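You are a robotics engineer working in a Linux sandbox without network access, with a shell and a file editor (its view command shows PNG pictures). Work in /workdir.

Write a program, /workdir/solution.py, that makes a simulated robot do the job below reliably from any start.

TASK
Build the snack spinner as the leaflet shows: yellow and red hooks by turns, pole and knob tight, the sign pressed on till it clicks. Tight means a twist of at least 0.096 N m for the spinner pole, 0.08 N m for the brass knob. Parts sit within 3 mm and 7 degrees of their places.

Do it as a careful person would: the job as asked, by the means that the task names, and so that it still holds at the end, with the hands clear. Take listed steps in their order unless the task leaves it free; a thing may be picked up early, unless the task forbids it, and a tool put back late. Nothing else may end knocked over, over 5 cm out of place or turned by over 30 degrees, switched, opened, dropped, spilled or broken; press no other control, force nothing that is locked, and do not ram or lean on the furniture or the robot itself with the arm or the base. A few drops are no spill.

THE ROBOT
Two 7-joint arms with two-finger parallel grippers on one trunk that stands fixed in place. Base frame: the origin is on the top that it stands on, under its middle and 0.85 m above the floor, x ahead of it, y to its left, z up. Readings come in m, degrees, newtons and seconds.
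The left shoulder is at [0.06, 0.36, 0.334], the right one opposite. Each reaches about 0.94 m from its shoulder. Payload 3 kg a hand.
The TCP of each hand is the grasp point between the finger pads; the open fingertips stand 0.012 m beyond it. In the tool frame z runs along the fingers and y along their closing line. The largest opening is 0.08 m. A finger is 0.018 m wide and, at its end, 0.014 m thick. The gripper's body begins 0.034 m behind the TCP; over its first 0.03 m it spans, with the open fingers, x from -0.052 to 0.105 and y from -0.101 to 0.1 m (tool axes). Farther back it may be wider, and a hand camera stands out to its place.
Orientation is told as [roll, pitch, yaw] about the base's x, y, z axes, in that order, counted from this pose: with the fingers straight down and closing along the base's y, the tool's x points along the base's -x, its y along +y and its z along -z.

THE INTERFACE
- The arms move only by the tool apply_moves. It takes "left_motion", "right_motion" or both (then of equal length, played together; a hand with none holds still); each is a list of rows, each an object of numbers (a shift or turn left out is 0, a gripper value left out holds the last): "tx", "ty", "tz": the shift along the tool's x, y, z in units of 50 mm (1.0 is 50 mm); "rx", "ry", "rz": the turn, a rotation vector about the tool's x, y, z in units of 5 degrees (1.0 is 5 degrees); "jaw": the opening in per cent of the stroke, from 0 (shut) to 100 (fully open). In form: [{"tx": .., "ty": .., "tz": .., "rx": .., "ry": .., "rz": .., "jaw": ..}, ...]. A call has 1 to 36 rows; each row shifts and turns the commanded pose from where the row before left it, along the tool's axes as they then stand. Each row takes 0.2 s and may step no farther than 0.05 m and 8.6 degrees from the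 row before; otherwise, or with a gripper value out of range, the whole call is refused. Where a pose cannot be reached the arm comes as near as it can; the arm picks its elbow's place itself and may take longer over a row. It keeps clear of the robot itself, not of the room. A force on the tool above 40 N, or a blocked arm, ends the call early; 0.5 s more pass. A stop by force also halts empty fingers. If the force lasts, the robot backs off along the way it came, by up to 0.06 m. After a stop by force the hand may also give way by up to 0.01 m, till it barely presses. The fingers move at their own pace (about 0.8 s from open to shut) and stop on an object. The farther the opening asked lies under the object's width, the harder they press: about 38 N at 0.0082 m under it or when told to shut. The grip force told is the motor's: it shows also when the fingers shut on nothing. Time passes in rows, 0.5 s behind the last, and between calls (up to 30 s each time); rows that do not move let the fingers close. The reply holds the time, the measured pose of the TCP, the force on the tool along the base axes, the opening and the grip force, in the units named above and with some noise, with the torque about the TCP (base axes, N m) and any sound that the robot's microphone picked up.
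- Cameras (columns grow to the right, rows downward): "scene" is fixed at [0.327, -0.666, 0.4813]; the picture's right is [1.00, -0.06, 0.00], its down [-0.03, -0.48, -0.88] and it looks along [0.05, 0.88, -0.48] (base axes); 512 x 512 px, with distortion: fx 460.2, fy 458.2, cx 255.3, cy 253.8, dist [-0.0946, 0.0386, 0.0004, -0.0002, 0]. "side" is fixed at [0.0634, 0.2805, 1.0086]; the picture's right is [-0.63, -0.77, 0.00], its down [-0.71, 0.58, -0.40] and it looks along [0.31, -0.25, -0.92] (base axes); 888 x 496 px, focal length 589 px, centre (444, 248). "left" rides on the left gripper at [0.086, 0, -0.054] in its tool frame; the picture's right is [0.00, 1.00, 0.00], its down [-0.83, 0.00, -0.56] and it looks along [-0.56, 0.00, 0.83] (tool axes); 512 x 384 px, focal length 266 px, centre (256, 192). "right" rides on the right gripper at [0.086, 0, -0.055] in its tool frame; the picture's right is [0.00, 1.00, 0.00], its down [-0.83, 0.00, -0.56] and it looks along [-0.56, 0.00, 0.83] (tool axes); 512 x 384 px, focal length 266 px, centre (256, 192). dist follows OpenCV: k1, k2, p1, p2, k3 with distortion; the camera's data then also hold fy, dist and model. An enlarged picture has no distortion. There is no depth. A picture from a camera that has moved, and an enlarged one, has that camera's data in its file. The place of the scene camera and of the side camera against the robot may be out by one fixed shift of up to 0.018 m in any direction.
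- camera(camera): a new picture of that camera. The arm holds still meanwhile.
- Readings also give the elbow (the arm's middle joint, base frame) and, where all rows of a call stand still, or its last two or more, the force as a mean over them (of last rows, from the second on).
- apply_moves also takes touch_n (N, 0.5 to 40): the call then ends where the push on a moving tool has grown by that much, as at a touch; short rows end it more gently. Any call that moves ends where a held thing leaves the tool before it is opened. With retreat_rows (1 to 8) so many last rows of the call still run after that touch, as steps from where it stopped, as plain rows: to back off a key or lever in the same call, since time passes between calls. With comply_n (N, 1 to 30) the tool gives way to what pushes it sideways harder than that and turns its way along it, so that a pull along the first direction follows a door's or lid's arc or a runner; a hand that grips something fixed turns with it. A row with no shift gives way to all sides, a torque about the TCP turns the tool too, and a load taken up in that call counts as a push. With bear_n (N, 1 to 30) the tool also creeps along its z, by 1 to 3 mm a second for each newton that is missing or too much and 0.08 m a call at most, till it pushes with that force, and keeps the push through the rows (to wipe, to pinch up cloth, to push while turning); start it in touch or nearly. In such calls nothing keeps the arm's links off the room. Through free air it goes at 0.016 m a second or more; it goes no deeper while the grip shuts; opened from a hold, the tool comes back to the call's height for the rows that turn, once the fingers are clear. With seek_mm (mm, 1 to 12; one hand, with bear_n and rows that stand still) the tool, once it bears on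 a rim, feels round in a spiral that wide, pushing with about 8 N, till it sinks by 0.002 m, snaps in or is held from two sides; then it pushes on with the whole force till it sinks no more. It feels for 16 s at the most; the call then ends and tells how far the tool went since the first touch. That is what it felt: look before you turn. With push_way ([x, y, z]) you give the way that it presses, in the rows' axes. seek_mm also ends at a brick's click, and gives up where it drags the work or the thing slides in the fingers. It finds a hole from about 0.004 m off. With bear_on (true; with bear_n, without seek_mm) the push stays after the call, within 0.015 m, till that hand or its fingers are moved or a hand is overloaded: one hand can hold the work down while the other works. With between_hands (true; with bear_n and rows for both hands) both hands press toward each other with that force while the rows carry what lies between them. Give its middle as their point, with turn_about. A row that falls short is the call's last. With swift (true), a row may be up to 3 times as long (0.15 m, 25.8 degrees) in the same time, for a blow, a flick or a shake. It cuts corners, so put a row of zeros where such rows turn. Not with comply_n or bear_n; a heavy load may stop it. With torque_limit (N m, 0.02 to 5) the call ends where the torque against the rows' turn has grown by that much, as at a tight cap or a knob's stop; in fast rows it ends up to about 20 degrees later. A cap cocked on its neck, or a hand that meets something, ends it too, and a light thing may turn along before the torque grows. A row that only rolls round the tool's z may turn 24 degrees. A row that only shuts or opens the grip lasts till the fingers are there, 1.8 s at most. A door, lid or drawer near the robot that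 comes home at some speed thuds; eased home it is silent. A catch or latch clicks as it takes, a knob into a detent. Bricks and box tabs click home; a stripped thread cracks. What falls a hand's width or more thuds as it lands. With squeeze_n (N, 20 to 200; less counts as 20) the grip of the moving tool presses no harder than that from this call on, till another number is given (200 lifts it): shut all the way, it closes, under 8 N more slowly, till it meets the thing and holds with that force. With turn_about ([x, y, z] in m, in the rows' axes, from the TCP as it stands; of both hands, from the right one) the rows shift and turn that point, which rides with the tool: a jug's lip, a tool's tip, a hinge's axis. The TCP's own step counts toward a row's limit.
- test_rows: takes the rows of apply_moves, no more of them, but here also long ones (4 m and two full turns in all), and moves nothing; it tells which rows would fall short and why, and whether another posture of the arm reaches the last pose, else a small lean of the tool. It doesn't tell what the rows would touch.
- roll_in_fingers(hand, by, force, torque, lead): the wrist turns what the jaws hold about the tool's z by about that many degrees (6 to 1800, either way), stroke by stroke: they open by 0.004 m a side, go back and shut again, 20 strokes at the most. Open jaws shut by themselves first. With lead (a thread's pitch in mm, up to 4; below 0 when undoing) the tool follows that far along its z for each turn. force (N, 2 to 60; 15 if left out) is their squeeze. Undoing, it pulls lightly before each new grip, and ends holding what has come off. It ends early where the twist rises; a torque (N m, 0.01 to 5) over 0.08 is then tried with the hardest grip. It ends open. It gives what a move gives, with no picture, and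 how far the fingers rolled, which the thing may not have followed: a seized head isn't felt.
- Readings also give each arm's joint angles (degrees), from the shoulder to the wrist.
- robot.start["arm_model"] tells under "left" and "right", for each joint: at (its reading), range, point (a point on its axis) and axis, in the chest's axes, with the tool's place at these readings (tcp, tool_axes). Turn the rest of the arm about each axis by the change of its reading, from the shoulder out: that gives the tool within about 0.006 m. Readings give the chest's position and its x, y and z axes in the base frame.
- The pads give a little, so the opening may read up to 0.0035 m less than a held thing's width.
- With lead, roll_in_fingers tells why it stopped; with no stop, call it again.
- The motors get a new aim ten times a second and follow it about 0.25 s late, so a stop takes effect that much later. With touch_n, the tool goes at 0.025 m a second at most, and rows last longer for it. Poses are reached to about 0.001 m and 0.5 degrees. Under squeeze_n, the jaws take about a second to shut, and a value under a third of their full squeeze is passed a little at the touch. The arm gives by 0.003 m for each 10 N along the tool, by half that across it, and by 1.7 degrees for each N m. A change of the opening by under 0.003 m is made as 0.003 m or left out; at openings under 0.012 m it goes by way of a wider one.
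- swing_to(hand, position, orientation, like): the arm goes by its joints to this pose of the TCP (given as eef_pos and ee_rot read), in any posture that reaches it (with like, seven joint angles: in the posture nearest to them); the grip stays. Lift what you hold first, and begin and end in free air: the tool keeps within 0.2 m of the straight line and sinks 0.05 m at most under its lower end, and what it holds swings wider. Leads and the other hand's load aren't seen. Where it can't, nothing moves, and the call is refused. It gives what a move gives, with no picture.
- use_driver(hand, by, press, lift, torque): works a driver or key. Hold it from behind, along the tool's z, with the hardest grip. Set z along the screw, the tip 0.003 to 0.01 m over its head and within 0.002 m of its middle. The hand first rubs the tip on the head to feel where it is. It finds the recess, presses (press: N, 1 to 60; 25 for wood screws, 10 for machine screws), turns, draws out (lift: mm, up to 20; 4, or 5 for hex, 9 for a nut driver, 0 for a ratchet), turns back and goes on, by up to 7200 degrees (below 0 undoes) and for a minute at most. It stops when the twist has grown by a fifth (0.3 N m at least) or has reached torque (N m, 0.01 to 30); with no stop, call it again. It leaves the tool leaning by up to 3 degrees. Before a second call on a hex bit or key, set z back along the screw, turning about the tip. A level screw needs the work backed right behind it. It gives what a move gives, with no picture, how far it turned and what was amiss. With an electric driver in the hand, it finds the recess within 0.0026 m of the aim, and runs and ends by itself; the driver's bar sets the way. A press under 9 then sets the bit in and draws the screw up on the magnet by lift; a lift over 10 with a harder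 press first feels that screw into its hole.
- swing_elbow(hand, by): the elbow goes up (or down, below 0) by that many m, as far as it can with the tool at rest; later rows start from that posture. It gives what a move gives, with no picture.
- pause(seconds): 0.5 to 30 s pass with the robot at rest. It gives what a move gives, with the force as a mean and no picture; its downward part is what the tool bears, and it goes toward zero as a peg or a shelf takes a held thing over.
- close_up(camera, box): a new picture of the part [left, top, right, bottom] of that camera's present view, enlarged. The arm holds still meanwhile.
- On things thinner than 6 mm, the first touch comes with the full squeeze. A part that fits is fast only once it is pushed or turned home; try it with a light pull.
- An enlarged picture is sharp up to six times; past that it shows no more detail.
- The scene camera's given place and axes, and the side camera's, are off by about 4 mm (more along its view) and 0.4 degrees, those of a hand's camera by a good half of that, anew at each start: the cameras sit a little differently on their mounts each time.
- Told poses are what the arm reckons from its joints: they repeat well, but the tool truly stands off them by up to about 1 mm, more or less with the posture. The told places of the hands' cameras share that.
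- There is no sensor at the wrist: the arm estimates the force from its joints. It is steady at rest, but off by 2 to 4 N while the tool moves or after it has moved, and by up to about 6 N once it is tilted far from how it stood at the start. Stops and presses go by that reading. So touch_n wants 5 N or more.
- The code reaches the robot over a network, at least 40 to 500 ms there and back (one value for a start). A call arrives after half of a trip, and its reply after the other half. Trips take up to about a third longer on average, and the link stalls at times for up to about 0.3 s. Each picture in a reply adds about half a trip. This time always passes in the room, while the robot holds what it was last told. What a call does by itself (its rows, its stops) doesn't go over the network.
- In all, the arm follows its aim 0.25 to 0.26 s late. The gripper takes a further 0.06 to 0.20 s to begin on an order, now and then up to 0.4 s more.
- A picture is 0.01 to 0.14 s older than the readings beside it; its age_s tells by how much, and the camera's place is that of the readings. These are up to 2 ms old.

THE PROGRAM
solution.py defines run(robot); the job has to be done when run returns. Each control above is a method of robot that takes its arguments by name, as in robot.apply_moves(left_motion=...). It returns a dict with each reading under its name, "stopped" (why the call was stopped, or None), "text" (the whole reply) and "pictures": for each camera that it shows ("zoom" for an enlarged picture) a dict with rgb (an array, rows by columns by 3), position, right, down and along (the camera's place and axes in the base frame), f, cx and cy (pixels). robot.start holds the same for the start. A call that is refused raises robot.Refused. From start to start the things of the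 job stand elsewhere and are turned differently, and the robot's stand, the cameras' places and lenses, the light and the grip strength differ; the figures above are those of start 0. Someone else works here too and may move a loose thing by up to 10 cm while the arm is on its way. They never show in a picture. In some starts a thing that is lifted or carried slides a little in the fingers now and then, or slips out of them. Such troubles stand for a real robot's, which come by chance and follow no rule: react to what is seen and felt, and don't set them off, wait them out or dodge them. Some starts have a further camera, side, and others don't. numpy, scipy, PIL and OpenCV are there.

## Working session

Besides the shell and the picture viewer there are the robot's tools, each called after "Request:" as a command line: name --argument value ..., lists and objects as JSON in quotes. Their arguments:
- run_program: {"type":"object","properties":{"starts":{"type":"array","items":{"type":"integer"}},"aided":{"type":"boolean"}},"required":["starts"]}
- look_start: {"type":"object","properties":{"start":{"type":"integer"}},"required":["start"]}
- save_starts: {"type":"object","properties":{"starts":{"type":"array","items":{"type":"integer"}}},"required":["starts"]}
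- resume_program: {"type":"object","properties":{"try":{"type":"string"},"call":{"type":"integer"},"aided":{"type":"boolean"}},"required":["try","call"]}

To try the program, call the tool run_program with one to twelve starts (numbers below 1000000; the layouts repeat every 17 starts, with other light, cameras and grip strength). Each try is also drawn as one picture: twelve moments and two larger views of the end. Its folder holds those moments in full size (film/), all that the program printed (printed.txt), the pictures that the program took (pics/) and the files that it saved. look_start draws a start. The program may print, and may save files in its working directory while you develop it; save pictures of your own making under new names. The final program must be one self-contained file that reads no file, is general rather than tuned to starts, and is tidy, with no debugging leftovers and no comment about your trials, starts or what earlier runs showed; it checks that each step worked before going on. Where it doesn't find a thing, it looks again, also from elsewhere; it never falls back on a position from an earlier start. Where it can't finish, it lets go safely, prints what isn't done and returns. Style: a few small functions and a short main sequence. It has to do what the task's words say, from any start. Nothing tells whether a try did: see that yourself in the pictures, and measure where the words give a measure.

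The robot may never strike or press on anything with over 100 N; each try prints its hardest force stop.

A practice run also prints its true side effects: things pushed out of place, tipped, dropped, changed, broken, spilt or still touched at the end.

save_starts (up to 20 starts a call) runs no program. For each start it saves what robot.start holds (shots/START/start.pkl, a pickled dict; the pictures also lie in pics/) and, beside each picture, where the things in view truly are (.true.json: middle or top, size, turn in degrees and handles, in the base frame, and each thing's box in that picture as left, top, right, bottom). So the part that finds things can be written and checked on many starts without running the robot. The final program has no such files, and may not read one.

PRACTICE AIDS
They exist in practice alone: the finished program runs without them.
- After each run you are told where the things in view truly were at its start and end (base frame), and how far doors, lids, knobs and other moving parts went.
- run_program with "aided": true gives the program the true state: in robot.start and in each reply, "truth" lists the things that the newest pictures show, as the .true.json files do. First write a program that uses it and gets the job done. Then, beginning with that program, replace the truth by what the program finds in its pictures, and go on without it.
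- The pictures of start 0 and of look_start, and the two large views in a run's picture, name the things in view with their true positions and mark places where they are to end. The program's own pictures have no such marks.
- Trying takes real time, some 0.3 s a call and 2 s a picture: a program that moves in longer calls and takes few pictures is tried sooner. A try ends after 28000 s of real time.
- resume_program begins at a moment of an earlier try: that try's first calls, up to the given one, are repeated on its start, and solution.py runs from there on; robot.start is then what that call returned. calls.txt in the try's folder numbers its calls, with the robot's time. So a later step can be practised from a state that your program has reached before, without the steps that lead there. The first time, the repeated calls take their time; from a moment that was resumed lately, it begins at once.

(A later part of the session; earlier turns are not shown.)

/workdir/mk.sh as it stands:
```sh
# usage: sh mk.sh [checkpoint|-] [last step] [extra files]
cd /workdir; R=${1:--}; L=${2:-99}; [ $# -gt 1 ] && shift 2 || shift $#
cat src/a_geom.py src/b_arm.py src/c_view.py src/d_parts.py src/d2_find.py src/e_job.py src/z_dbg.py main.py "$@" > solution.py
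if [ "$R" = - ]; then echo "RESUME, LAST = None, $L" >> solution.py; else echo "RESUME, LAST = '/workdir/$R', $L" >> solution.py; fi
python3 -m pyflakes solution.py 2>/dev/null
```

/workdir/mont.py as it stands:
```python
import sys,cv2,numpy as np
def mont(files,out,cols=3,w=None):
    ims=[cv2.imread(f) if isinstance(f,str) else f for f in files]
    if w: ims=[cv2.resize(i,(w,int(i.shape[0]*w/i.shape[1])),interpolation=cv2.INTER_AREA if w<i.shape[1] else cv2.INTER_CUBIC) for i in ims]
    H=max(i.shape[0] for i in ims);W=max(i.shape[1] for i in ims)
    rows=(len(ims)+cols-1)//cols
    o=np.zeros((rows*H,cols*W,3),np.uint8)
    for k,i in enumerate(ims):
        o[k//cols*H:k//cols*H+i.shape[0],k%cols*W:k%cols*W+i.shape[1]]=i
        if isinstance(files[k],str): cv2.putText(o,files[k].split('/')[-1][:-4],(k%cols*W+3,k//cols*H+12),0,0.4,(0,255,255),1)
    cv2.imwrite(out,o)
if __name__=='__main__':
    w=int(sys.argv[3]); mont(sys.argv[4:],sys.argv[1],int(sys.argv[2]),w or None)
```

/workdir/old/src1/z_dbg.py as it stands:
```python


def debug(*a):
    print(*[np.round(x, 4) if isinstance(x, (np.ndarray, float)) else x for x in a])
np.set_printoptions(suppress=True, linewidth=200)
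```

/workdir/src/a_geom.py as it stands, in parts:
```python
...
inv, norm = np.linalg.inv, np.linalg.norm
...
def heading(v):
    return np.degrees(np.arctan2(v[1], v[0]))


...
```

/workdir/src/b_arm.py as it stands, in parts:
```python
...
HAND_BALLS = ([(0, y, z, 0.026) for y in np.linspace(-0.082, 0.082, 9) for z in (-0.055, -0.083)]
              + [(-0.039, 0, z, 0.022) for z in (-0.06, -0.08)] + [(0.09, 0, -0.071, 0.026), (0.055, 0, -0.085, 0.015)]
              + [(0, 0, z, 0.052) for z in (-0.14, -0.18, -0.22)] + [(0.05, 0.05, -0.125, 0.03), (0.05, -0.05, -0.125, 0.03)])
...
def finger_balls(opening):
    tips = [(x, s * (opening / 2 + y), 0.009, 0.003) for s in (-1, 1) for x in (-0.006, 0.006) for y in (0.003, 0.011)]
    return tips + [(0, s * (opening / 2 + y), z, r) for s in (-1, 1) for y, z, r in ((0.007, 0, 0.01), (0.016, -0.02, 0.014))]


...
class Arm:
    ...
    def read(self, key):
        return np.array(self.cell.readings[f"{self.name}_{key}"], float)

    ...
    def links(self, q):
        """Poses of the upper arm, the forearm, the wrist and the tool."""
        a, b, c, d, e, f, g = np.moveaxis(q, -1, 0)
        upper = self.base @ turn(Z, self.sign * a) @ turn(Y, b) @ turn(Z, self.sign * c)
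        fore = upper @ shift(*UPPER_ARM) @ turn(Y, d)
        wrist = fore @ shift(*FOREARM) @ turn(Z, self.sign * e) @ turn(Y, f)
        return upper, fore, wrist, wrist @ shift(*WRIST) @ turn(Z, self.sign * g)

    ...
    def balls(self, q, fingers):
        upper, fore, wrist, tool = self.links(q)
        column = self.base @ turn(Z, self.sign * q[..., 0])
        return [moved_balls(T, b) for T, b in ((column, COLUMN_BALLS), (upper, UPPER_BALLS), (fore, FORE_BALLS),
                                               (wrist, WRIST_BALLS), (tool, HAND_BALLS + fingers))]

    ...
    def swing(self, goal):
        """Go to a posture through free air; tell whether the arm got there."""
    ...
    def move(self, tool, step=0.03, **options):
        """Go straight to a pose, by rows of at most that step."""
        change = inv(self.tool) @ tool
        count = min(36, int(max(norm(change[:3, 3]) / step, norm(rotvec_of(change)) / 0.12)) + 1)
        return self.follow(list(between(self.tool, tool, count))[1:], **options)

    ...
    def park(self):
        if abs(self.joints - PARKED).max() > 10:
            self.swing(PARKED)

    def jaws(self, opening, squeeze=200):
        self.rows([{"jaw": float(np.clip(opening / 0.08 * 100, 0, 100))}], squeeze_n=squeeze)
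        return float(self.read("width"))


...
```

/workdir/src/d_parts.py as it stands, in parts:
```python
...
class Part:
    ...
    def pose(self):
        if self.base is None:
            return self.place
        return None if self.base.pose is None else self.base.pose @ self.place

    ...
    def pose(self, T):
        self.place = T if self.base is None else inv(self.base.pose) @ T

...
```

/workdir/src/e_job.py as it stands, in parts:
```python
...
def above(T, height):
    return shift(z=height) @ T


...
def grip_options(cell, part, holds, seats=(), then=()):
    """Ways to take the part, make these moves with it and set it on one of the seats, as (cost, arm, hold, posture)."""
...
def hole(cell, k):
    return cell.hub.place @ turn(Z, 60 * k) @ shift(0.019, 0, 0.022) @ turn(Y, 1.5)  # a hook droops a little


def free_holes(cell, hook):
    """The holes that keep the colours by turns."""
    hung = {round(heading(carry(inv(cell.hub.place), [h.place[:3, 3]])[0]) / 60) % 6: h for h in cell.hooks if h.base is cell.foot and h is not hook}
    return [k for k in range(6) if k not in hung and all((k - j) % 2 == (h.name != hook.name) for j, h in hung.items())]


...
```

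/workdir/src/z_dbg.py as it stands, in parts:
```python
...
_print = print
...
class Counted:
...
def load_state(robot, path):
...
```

```bash
cd /workdir && ls runs/060_start55 runs/060_start55/pics | head -50; cat runs/060_start55/log.txt | cut -c1-200
```

```text
runs/060_start55:
calls.txt
film
film.png
log.txt
pics
printed.txt
solution.py

runs/060_start55/pics:
882_left.json
882_left.png
885_left.json
885_left.png
888_left.json
888_left.png
891_left.json
891_left.png
894_left.json
894_left.png
897_left.json
897_left.png
898_scene.json
898_scene.png
901_left.json
901_left.png
905_left.json
905_left.png
start [476.5 406.8  37.5] [-0.3  3.   1.8] [-0.25 -0.1  -0.19] 6.6 002, 0.0, 0.334] chest axes: [[1.0, 0.0, 0.0], [0.0, 1.0, 0.0], [0.0, 0.0, 1.0]]
up0 [477.2 406.8  41.4] [ 0.5  3.1 -4.3] [-0.03 -0.42  0.02] 6.6 4] chest axes: [[1.0, 0.0, -0.0001], [0.0, 1.0, -0.0001], [0.0001, 0.0001, 1.0]]
up1 [477.7 406.3  45.7] [-0.3  3.  -4. ] [-0.03 -0.36 -0.05] 7.0 4] chest axes: [[1.0, 0.0, -0.0001], [0.0, 1.0, -0.0001], [0.0001, 0.0001, 1.0]]
up2 [477.4 406.2  50.5] [-0.9  3.1 -3.6] [-0.05 -0.48 -0.13] 7.0 4] chest axes: [[1.0, 0.0, -0.0001], [0.0, 1.0, -0.0001], [0.0001, 0.0001, 1.0]]
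up3 [476.6 407.   57.8] [-1.   2.2 -4.5] [-0.12 -0.5  -0.19] 7.0 4] chest axes: [[1.0, 0.0, -0.0001], [0.0, 1.0, -0.0001], [0.0001, 0.0001, 1.0]]
up50 [476.5 407.1  87.7] [ 0.2  1.5 -4.8] [ 0.25 -0.76  0.12] 7.3 4] chest axes: [[1.0, 0.0, -0.0001], [0.0, 1.0, -0.0001], [0.0001, 0.0001, 1.0]]
down30 [476.9 406.6  57.6] [ 0.6  2.  -0.7] [-0.09 -0.26  0.14] 6.6 002, 0.0, 0.334] chest axes: [[1.0, 0.0, 0.0], [0.0, 1.0, 0.0], [0.0, 0.0, 1.0]]
down [477.1 406.7  52.7] [-0.8  2.1  1. ] [-0.15 -0.26  0.23] 6.6 002, 0.0, 0.334] chest axes: [[1.0, 0.0, 0.0], [0.0, 1.0, 0.0], [0.0, 0.0, 1.0]]
```

```bash
cd /workdir && python3 mont.py /tmp/m.png 3 512 runs/060_start55/pics/{882,888,894,897,901}_left.png runs/060_start55/pics/898_scene.png 2>/dev/null || python3 mont.py /tmp/m.png 3 512 $(for k in 882 888 894 897 901; do echo runs/060_start55/pics/${k}_left.png; done) runs/060_start55/pics/898_scene.png
```

```text
(no output)
```

View /tmp/m.png

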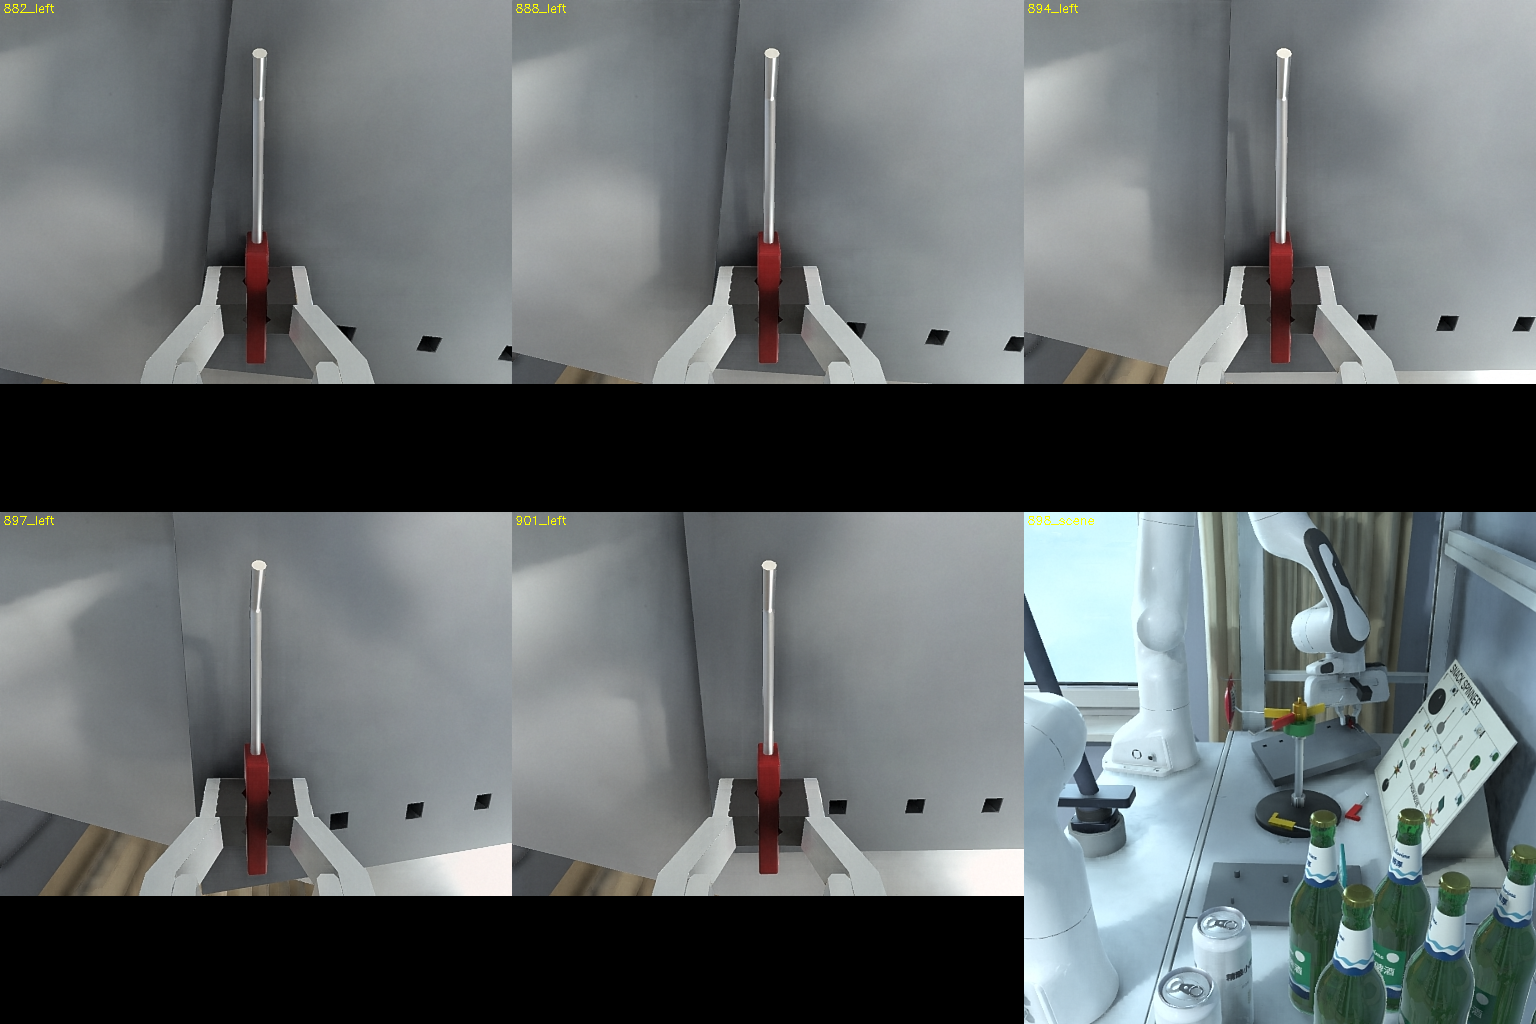

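```bash
cd /workdir && cat > q3.py <<'E'
exec(open('off.py').read())
c,_=load_state(None,'runs/059_start52/ck7.pkl')
import re
rows=[]
for f in sorted(glob.glob('runs/0[45][0-9]_*/log.txt')):
    L=open(f).read().split('\n')
    for i,l in enumerate(L):
        m=re.match(r'grip (.*) (left|right) ([\d.]+) tilt ([\d.]+) \[(.*)\]',l)
        if m:
            q=np.array(m[5].split(),float); a=c.arms[m[2]=='left']
            col,up,fore,wr,hand=a.balls(q,finger_balls(0.02))
            D=norm(hand[:,None,:3]-fore[None,:,:3],axis=-1)-hand[:,None,3]-fore[None,:,3]
            k=np.unravel_index(D[:,:3].argmin(),D[:,:3].shape)
            bad=any('body' in x or 'in the way' in x for x in L[i+1:i+4]+L[i-2:i])
            rows.append((round(D[:,:3].min()*1000),f[5:16],m[1],m[2],m[3],m[4],q,HAND_BALLS[k[0]],int(k[1]),round(D[:,3].min()*1000),round(D[:22,3].min()*1000),bad))
rows.sort(key=lambda r:r[0])
for r in rows[:30]: _print(*r)
E
python3 q3.py
```

```text
-2 053_start58 yellow hook left 4.17 15.0 [ -38.   13.   38.  160.  115.  -26. -201.] (0, 0, -0.22, 0.052) 2 -56 94 False
-2 059_start67 red hook left 4.61 15.0 [ -1.  16.  18. 150. 131. -26. -33.] (0, 0, -0.22, 0.052) 2 -56 93 False
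3 053_start56 yellow hook left 4.03 15.0 [  9.  13.   8. 155. 133. -23. -33.] (0, 0, -0.22, 0.052) 2 -52 96 False
3 053_start61 yellow hook left 3.95 15.0 [  1.  12.  18. 158. 129. -23. -25.] (0, 0, -0.22, 0.052) 2 -52 96 False
3 053_start62 yellow hook left 3.95 15.0 [  5.  13.  12. 155. 129. -23. -33.] (0, 0, -0.22, 0.052) 2 -52 96 False
3 059_start67 yellow hook left 4.15 15.0 [  0.  12.  19. 158. 127. -23. -25.] (0, 0, -0.22, 0.052) 2 -52 96 False
5 059_start66 yellow hook left 4.56 15.0 [ 10.  12.   7. 156. 132. -22. -33.] (0, 0, -0.22, 0.052) 2 -51 97 False
5 059_start66 yellow hook left 5.76 15.0 [  80.   33.  -92.  166. -119.  -22.   15.] (0, 0, -0.22, 0.052) 2 -51 98 True
5 059_start66 yellow hook left 5.68 15.0 [  80.   33.  -92.  166. -119.  -22.   15.] (0, 0, -0.22, 0.052) 2 -51 98 True
6 053_start56 yellow hook left 4.85 15.0 [  80.   32.  -90.  164. -124.  -21.   23.] (0, 0, -0.22, 0.052) 2 -50 98 False
6 059_start66 yellow hook left 5.79 15.0 [  81.   33.  -93.  166. -119.  -21.   15.] (0, 0, -0.22, 0.052) 2 -50 99 True
9 059_start52 yellow hook left 4.4 15.0 [  58.   30.  -91.  164. -116.  -19.   -1.] (0, 0, -0.22, 0.052) 2 -47 101 True
9 059_start52 yellow hook left 4.38 15.0 [  58.   30.  -91.  164. -116.  -19.   -1.] (0, 0, -0.22, 0.052) 2 -47 101 True
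11 053_start58 yellow hook left 4.39 15.0 [  62.   30.  -95.  167. -119.  -18.    7.] (0, 0, -0.22, 0.052) 2 -46 102 True
11 059_start52 red hook left 4.51 15.0 [ 17.  15. -23. 149. 149. -18. -65.] (0, 0, -0.22, 0.052) 2 -46 95 True
12 059_start52 yellow hook left 7.98 0.0 [-75.   9.  48. 158. 156. -17.  87.] (0, 0, -0.22, 0.052) 2 -44 93 False
33 054_start68 brass knob right 6.47 15.14 [ 47.  17.  23. 153.  20.  -3.  55.] (0, 0, -0.22, 0.052) 2 -27 102 False
35 054_start64 brass knob left 2.07 16.35 [ 61.  20.  13. 146. -17.  -2.  -1.] (0, 0, -0.22, 0.052) 2 -26 108 False
36 053_start62 brass knob right 2.16 15.69 [-16.  16.  58. 165. -15.  -1. -49.] (0, 0, -0.22, 0.052) 2 -25 105 False
38 053_start62 brass knob right 2.02 15.09 [-13.  16.  56. 164. -13.  -0. -49.] (0, 0, -0.22, 0.052) 2 -24 105 False
38 054_start64 brass knob left 2.06 14.47 [ 62.  22.  12. 145. -17.   0.  -1.] (0, 0, -0.22, 0.052) 2 -24 109 False
38 056_start64 hub right 2.41 15.0 [ 88.  17. -39. 156.   7.  -0.  39.] (0, 0, -0.22, 0.052) 2 -24 108 False
38 057_start64 hub right 2.43 15.0 [ 89.  17. -39. 156.   7.  -0.  39.] (0, 0, -0.22, 0.052) 2 -24 108 False
41 059_start52 hub right 2.62 15.0 [ 92.  19. -35. 151.   8.   2.  39.] (0, 0, -0.22, 0.052) 2 -22 109 False
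45 054_start64 bearing ring right 8.2 15.0 [ 72.  24. -41. 151.  26.   5.  39.] (0, 0, -0.22, 0.052) 2 -18 110 False
45 056_start64 bearing ring right 8.1 15.0 [ 72.  24. -41. 150.  26.   5.  39.] (0, 0, -0.22, 0.052) 2 -18 110 False
45 057_start64 bearing ring right 8.08 15.0 [ 72.  24. -41. 150.  26.   5.  39.] (0, 0, -0.22, 0.052) 2 -18 110 False
46 053_start56 brass knob left 3.19 16.72 [ 63.  30.  17. 131. -39.   6.  23.] (0, 0, -0.22, 0.052) 2 -17 112 False
53 059_start67 red hook left 3.61 15.0 [ 93.  15. -86. 168.   0.  11. -89.] (0, 0, -0.22, 0.052) 2 -12 97 False
54 053_start61 hub right 2.45 0.0 [ 32.   5.   8. 164.  -3.  12.  31.] (0, 0, -0.22, 0.052) 2 -11 114 False
```

```bash
cd /workdir && cat > q4.py <<'E'
exec(open('off.py').read())
def debug(*a): pass
for ck,k in (('059_start52/ck7',1),('059_start52/ck11',5),('059_start66/ck8',2),('053_start58/ck6',0)):
    c,_=load_state(None,'runs/%s.pkl'%ck)
    hook=c.hooks[k]; seats=[hole(c,j) for j in free_holes(c,hook)]
    _print(ck,hook.pose[:3,3].round(3),heading(hook.pose[:3,0]).round())
    for s in (seats,()):
      for cost,arm,hold,q in grip_options(c,hook,hook.holds,s):
        _print('  ',len(s),round(cost,2),arm.name,[i for i,(h,_) in enumerate(hook.holds) if np.allclose(h,hold)],q.round(),arm.links(q)[1][:3,3].round(2),arm.links(q)[2][:3,3].round(2))
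E
python3 q4.py
```

```text
059_start52/ck7 [0.282 0.504 0.022] -89.0
   2 4.4 left [1] [  58.   30.  -91.  164. -116.  -19.   -1.] [0.21 0.27 0.61] [0.28 0.52 0.31]
   2 4.48 left [7] [  3.   9.  -4. 162. 123. -17. -33.] [0.19 0.36 0.63] [0.33 0.36 0.27]
   2 5.11 left [3] [  74.   48.  -91.  167. -107.  -20.    7.] [0.2  0.16 0.55] [0.29 0.46 0.31]
   2 6.59 left [0] [-73.  15.  53. 153. 145. -21. 103.] [0.16 0.46 0.63] [0.37 0.47 0.29]
   2 6.6 left [9] [  72.   41.  -87.  162. -126.  -15. -153.] [0.2  0.18 0.57] [0.32 0.45 0.31]
   0 3.34 left [7] [  3.   9.  -4. 162. 123. -17. -33.] [0.19 0.36 0.63] [0.33 0.36 0.27]
   0 3.5 left [1] [  58.   30.  -91.  164. -116.  -19.   -1.] [0.21 0.27 0.61] [0.28 0.52 0.31]
   0 3.55 left [5] [-82.  18.  64. 155. 135. -23. -65.] [0.15 0.48 0.62] [0.36 0.45 0.29]
   0 4.13 left [0] [-73.  15.  53. 153. 145. -21. 103.] [0.16 0.46 0.63] [0.37 0.47 0.29]
   0 4.38 left [3] [  74.   48.  -91.  167. -107.  -20.    7.] [0.2  0.16 0.55] [0.29 0.46 0.31]
   0 5.55 left [2] [  76.   39.  -94.  169.   74.   56. -177.] [0.19 0.19 0.58] [0.28 0.46 0.31]
059_start52/ck11 [0.322 0.505 0.021] -89.0
   1 7.31 left [6] [ 12.  -6. -42. 169.  24.  24.  39.] [0.1  0.41 0.65] [0.27 0.48 0.31]
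   1 8.56 left [2] [ -11.   -4.  -17.  169.   30.   25. -145.] [0.11 0.39 0.66] [0.27 0.47 0.31]
   1 8.65 left [0] [-62.  19.  45. 146. 147. -24. 103.] [0.18 0.47 0.62] [0.41 0.47 0.29]
   0 2.5 left [6] [ 12.  -6. -42. 169.  24.  24.  39.] [0.1  0.41 0.65] [0.27 0.48 0.31]
   0 2.84 left [1] [ 34. -11. -69. 170. -78.  23. -49.] [0.08 0.44 0.65] [0.26 0.49 0.3 ]
   0 3.6 left [5] [-66.  19.  49. 147. 143. -25. -73.] [0.18 0.48 0.61] [0.41 0.46 0.29]
   0 3.65 left [7] [  51.   31.  -78.  153. -129.  -21. -161.] [0.23 0.27 0.6 ] [0.35 0.51 0.31]
   0 3.97 left [2] [ -11.   -4.  -17.  169.   30.   25. -145.] [0.11 0.39 0.66] [0.27 0.47 0.31]
   0 4.07 left [3] [  69.   49.  -84.  156. -119.  -22.   23.] [0.22 0.16 0.53] [0.36 0.45 0.31]
   0 4.23 left [0] [-62.  19.  45. 146. 147. -24. 103.] [0.18 0.47 0.62] [0.41 0.47 0.29]
   0 5.01 left [9] [  70.   52.  -85.  157. -115.  -24. -161.] [0.22 0.15 0.52] [0.35 0.45 0.31]
059_start66/ck8 [0.282 0.422 0.02 ] -96.0
   1 5.79 left [1] [  81.   33.  -93.  166. -119.  -21.   15.] [0.17 0.21 0.6 ] [0.31 0.43 0.31]
   1 6.39 left [7] [  78.   26.  -87.  162. -137.  -17. -145.] [0.17 0.24 0.62] [0.33 0.42 0.31]
   1 8.27 left [3] [  92.   47.  -84.  162. -131.  -22.   47.] [0.13 0.12 0.54] [0.34 0.35 0.3 ]
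   1 9.24 left [9] [  94.   52.  -87.  164. -120.  -26. -145.] [0.13 0.1  0.52] [0.33 0.36 0.3 ]
   0 4.45 left [1] [  81.   33.  -93.  166. -119.  -21.   15.] [0.17 0.21 0.6 ] [0.31 0.43 0.31]
   0 4.47 left [7] [  78.   26.  -87.  162. -137.  -17. -145.] [0.17 0.24 0.62] [0.33 0.42 0.31]
   0 5.53 left [3] [  92.   47.  -84.  162. -131.  -22.   47.] [0.13 0.12 0.54] [0.34 0.35 0.3 ]
   0 6.7 left [9] [  94.   52.  -87.  164. -120.  -26. -145.] [0.13 0.1  0.52] [0.33 0.36 0.3 ]
053_start58/ck6 [0.254 0.497 0.022] -83.0
   6 4.54 left [1] [  62.   30.  -95.  167. -119.  -18.    7.] [0.2  0.27 0.61] [0.26 0.51 0.31]
   6 4.85 left [7] [  5.   7.  -4. 166. 123. -17. -25.] [0.18 0.35 0.64] [0.31 0.35 0.27]
   6 5.29 left [3] [  76.   49.  -90.  167. -116.  -21.   23.] [0.2  0.15 0.54] [0.3  0.45 0.31]
   6 6.55 left [0] [-75.  11.  53. 157. 151. -18. 103.] [0.15 0.45 0.63] [0.34 0.47 0.29]
   6 7.18 left [9] [  75.   44.  -88.  164. -127.  -18. -145.] [0.2  0.17 0.56] [0.31 0.44 0.3 ]
   0 3.65 left [7] [  5.   7.  -4. 166. 123. -17. -25.] [0.18 0.35 0.64] [0.31 0.35 0.27]
   0 3.72 left [5] [-72.  11.  49. 157. 154. -18. -81.] [0.15 0.45 0.63] [0.34 0.48 0.29]
   0 3.83 left [0] [-75.  11.  53. 157. 151. -18. 103.] [0.15 0.45 0.63] [0.34 0.47 0.29]
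   0 3.92 left [1] [  62.   30.  -95.  167. -119.  -18.    7.] [0.2  0.27 0.61] [0.26 0.51 0.31]
   0 5.05 left [3] [  76.   49.  -90.  167. -116.  -21.   23.] [0.2  0.15 0.54] [0.3  0.45 0.31]
   0 6.23 left [9] [  75.   44.  -88.  164. -127.  -18. -145.] [0.2  0.17 0.56] [0.31 0.44 0.3 ]
```

```bash
cd /workdir && cat > e11.py <<'E'

class Loud(Counted):
    def __getattr__(s, k):
        f = Counted.__getattr__(s, k)
        if k in ('start', 'Refused'): return f
        def g(*a, **kw):
            try:
                out = f(*a, **kw)
            except s.r.Refused as e:
                debug("   REFUSED", k, np.array(kw.get("like", [])).round(), str(e)[:250]); raise
            if out.get("stopped") or "short" in out["text"] or "near" in out["text"]:
                debug("   TEXT", k, np.array(out.get("left_joint angles", [])), ' '.join(l for l in out["text"].split('\n') if not l.startswith(('left_','right_','time_s','chest','right joints','left joints')))[:400], out.get("left_ft_force"))
            return out
        return g

def run(robot):
    for ck, k in (('059_start52/ck7', 1), ('059_start52/ck11', 5)):
        cell, _ = load_state(robot, '/workdir/runs/%s.pkl' % ck)
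        cell.robot = Loud(robot)
        for a in cell.arms: a.robot = cell.robot
        cell.readings.update(robot.pause(seconds=0.5))
        for a in cell.arms: a.park()
        arm, hook = cell.arms[1], cell.hooks[k]
        arm.jaws(0.022)
        for cost, a, hold, q in grip_options(cell, hook, hook.holds)[:6]:
            debug("option", cost, q.round())
            try:
                ok = arm.swing(q)
                debug("  swung", ok, arm.joints)
                if ok:
                    T = above(hook.pose @ hold, 0.025)
                    d = inv(arm.tool) @ T
                    debug("  test", robot.test_rows(left_motion=[dict(zip(("tx", "ty", "tz"), (d[:3, 3] / 0.05).tolist()))])["text"][:300])
                    debug("  down", arm.move(T), arm.joints, (arm.tool - T)[:3, 3] * 1000, arm.read("ft_force"))
                    debug("  again", arm.move(T), arm.joints, (arm.tool - T)[:3, 3] * 1000, arm.read("ft_force"))
                    debug("  up", arm.move(above(arm.tool, 0.03)), arm.joints)
            except Trouble as t:
                debug("  trouble", t, arm.joints)
            try:
                arm.park()
            except Trouble as t:
                debug("  trouble parking", t, arm.joints)
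E
sh mk.sh - 99 e11.py
```

```text
(no output)
```

Request:
run_program --starts '[52]'

```text
start 52: the program crashed; ended at 4641 s after 3052 calls; force stops 0; side effects: none; picture: runs/061_start52/film.png
truly, at the start (base frame, m): spinner foot middle [0.318, 0.19, 0.018], turned -133.0 degrees; bearing ring middle [0.436, -0.129, 0.004], turned 89.0 degrees; spinner hub middle [0.354, -0.007, 0.021], turned -93.0 degrees; yellow hook middle [0.242, 0.452, 0.023], turned -89.0 degrees; yellow hook middle [0.282, 0.452, 0.023], turned -89.0 degrees; red hook middle [0.322, 0.453, 0.023], turned -89.0 degrees; red hook middle [0.362, 0.453, 0.023], turned -89.0 degrees; yellow hook middle [0.402, 0.454, 0.023], turned -89.0 degrees; red hook middle [0.442, 0.454, 0.023], turned -89.0 degrees; spinner pole middle [0.381, -0.078, 0.106], turned -93.0 degrees; brass knob middle [0.292, -0.096, 0.023], turned -43.0 degrees; snack sign middle [0.443, -0.036, 0.042], turned -93.0 degrees; spinner leaflet middle [0.638, 0.128, 0.133], turned -90.0 degrees; hook board middle [0.342, 0.449, 0.011], turned -89.0 degrees; crown cap middle [0.49, -0.243, 0.273], turned -52.0 degrees; bean packet middle [0.18, 0.69, 0.06], turned -90.0 degrees
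truly, at the end (base frame, m): spinner foot middle [0.318, 0.19, 0.018], turned -133.0 degrees; bearing ring middle [0.436, -0.129, 0.004], turned 89.0 degrees; spinner hub middle [0.354, -0.007, 0.021], turned -93.0 degrees; yellow hook middle [0.242, 0.452, 0.023], turned -89.0 degrees; yellow hook middle [0.282, 0.452, 0.023], turned -89.0 degrees; red hook middle [0.322, 0.453, 0.023], turned -89.0 degrees; red hook middle [0.362, 0.453, 0.023], turned -89.0 degrees; yellow hook middle [0.402, 0.454, 0.023], turned -89.0 degrees; red hook middle [0.442, 0.454, 0.023], turned -89.0 degrees; spinner pole middle [0.381, -0.078, 0.106], turned -93.0 degrees; brass knob middle [0.292, -0.096, 0.023], turned -43.0 degrees; snack sign middle [0.443, -0.036, 0.042], turned -93.0 degrees; hook board middle [0.342, 0.449, 0.011], turned -89.0 degrees; bean packet middle [0.18, 0.69, 0.06], turned -90.0 degrees; bean packet middle [0.18, 0.69, -0.085], turned -84.0 degrees; crown cap middle [0.421, -0.385, 0.273], turned -98.0 degrees
truly, parts that move: right curtain slides from 0 (shut) to 806 (open) mm: 644.6 at the start, 644.6 to 644.6 on the way, 644.6 at the end; ring pull turns from 0 (shut) to 85 (open) degrees: -0 at the start, -0 to -0 on the way, -0 at the end
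^^^^^^^^
  File "solution.py", line 1377, in debug
    with open('log.txt', 'a') as f: _print(*[np.round(x, 2) if isinstance(x, (np.ndarray, float)) else x for x in a], file=f)
                                    ~~~~~~^^^^^^^^^^^^^^^^^^^^^^^^^^^^^^^^^^^^^^^^^^^^^^^^^^^^^^^^^^^^^^^^^^^^^^^^^^^^^^^^^^^
    return array2string(a, max_line_width, precision, suppress_small, ' ', "")
    return _array2string(a, options, separator, prefix)
    return f(self, *args, **kwargs)
    format_function = _get_format_function(data, **options)
    return formatdict['float']()
           ~~~~~~~~~~~~~~~~~~~^^
    'float': lambda: FloatingFormat(
                     ~~~~~~~~~~~~~~^
        data, precision, floatmode, suppress, sign, legacy=legacy),
        ^^^^^^^^^^^^^^^^^^^^^^^^^^^^^^^^^^^^^^^^^^^^^^^^^^^^^^^^^^
    self.fillFormat(data)
    ~~~~~~~~~~~~~~~^^^^^^
    max_val = np.max(abs_non_zero)
    return _wrapreduction(a, np.maximum, 'max', axis, None, out,
                          keepdims=keepdims, initial=initial, where=where)
RecursionError: maximum recursion depth exceeded
```

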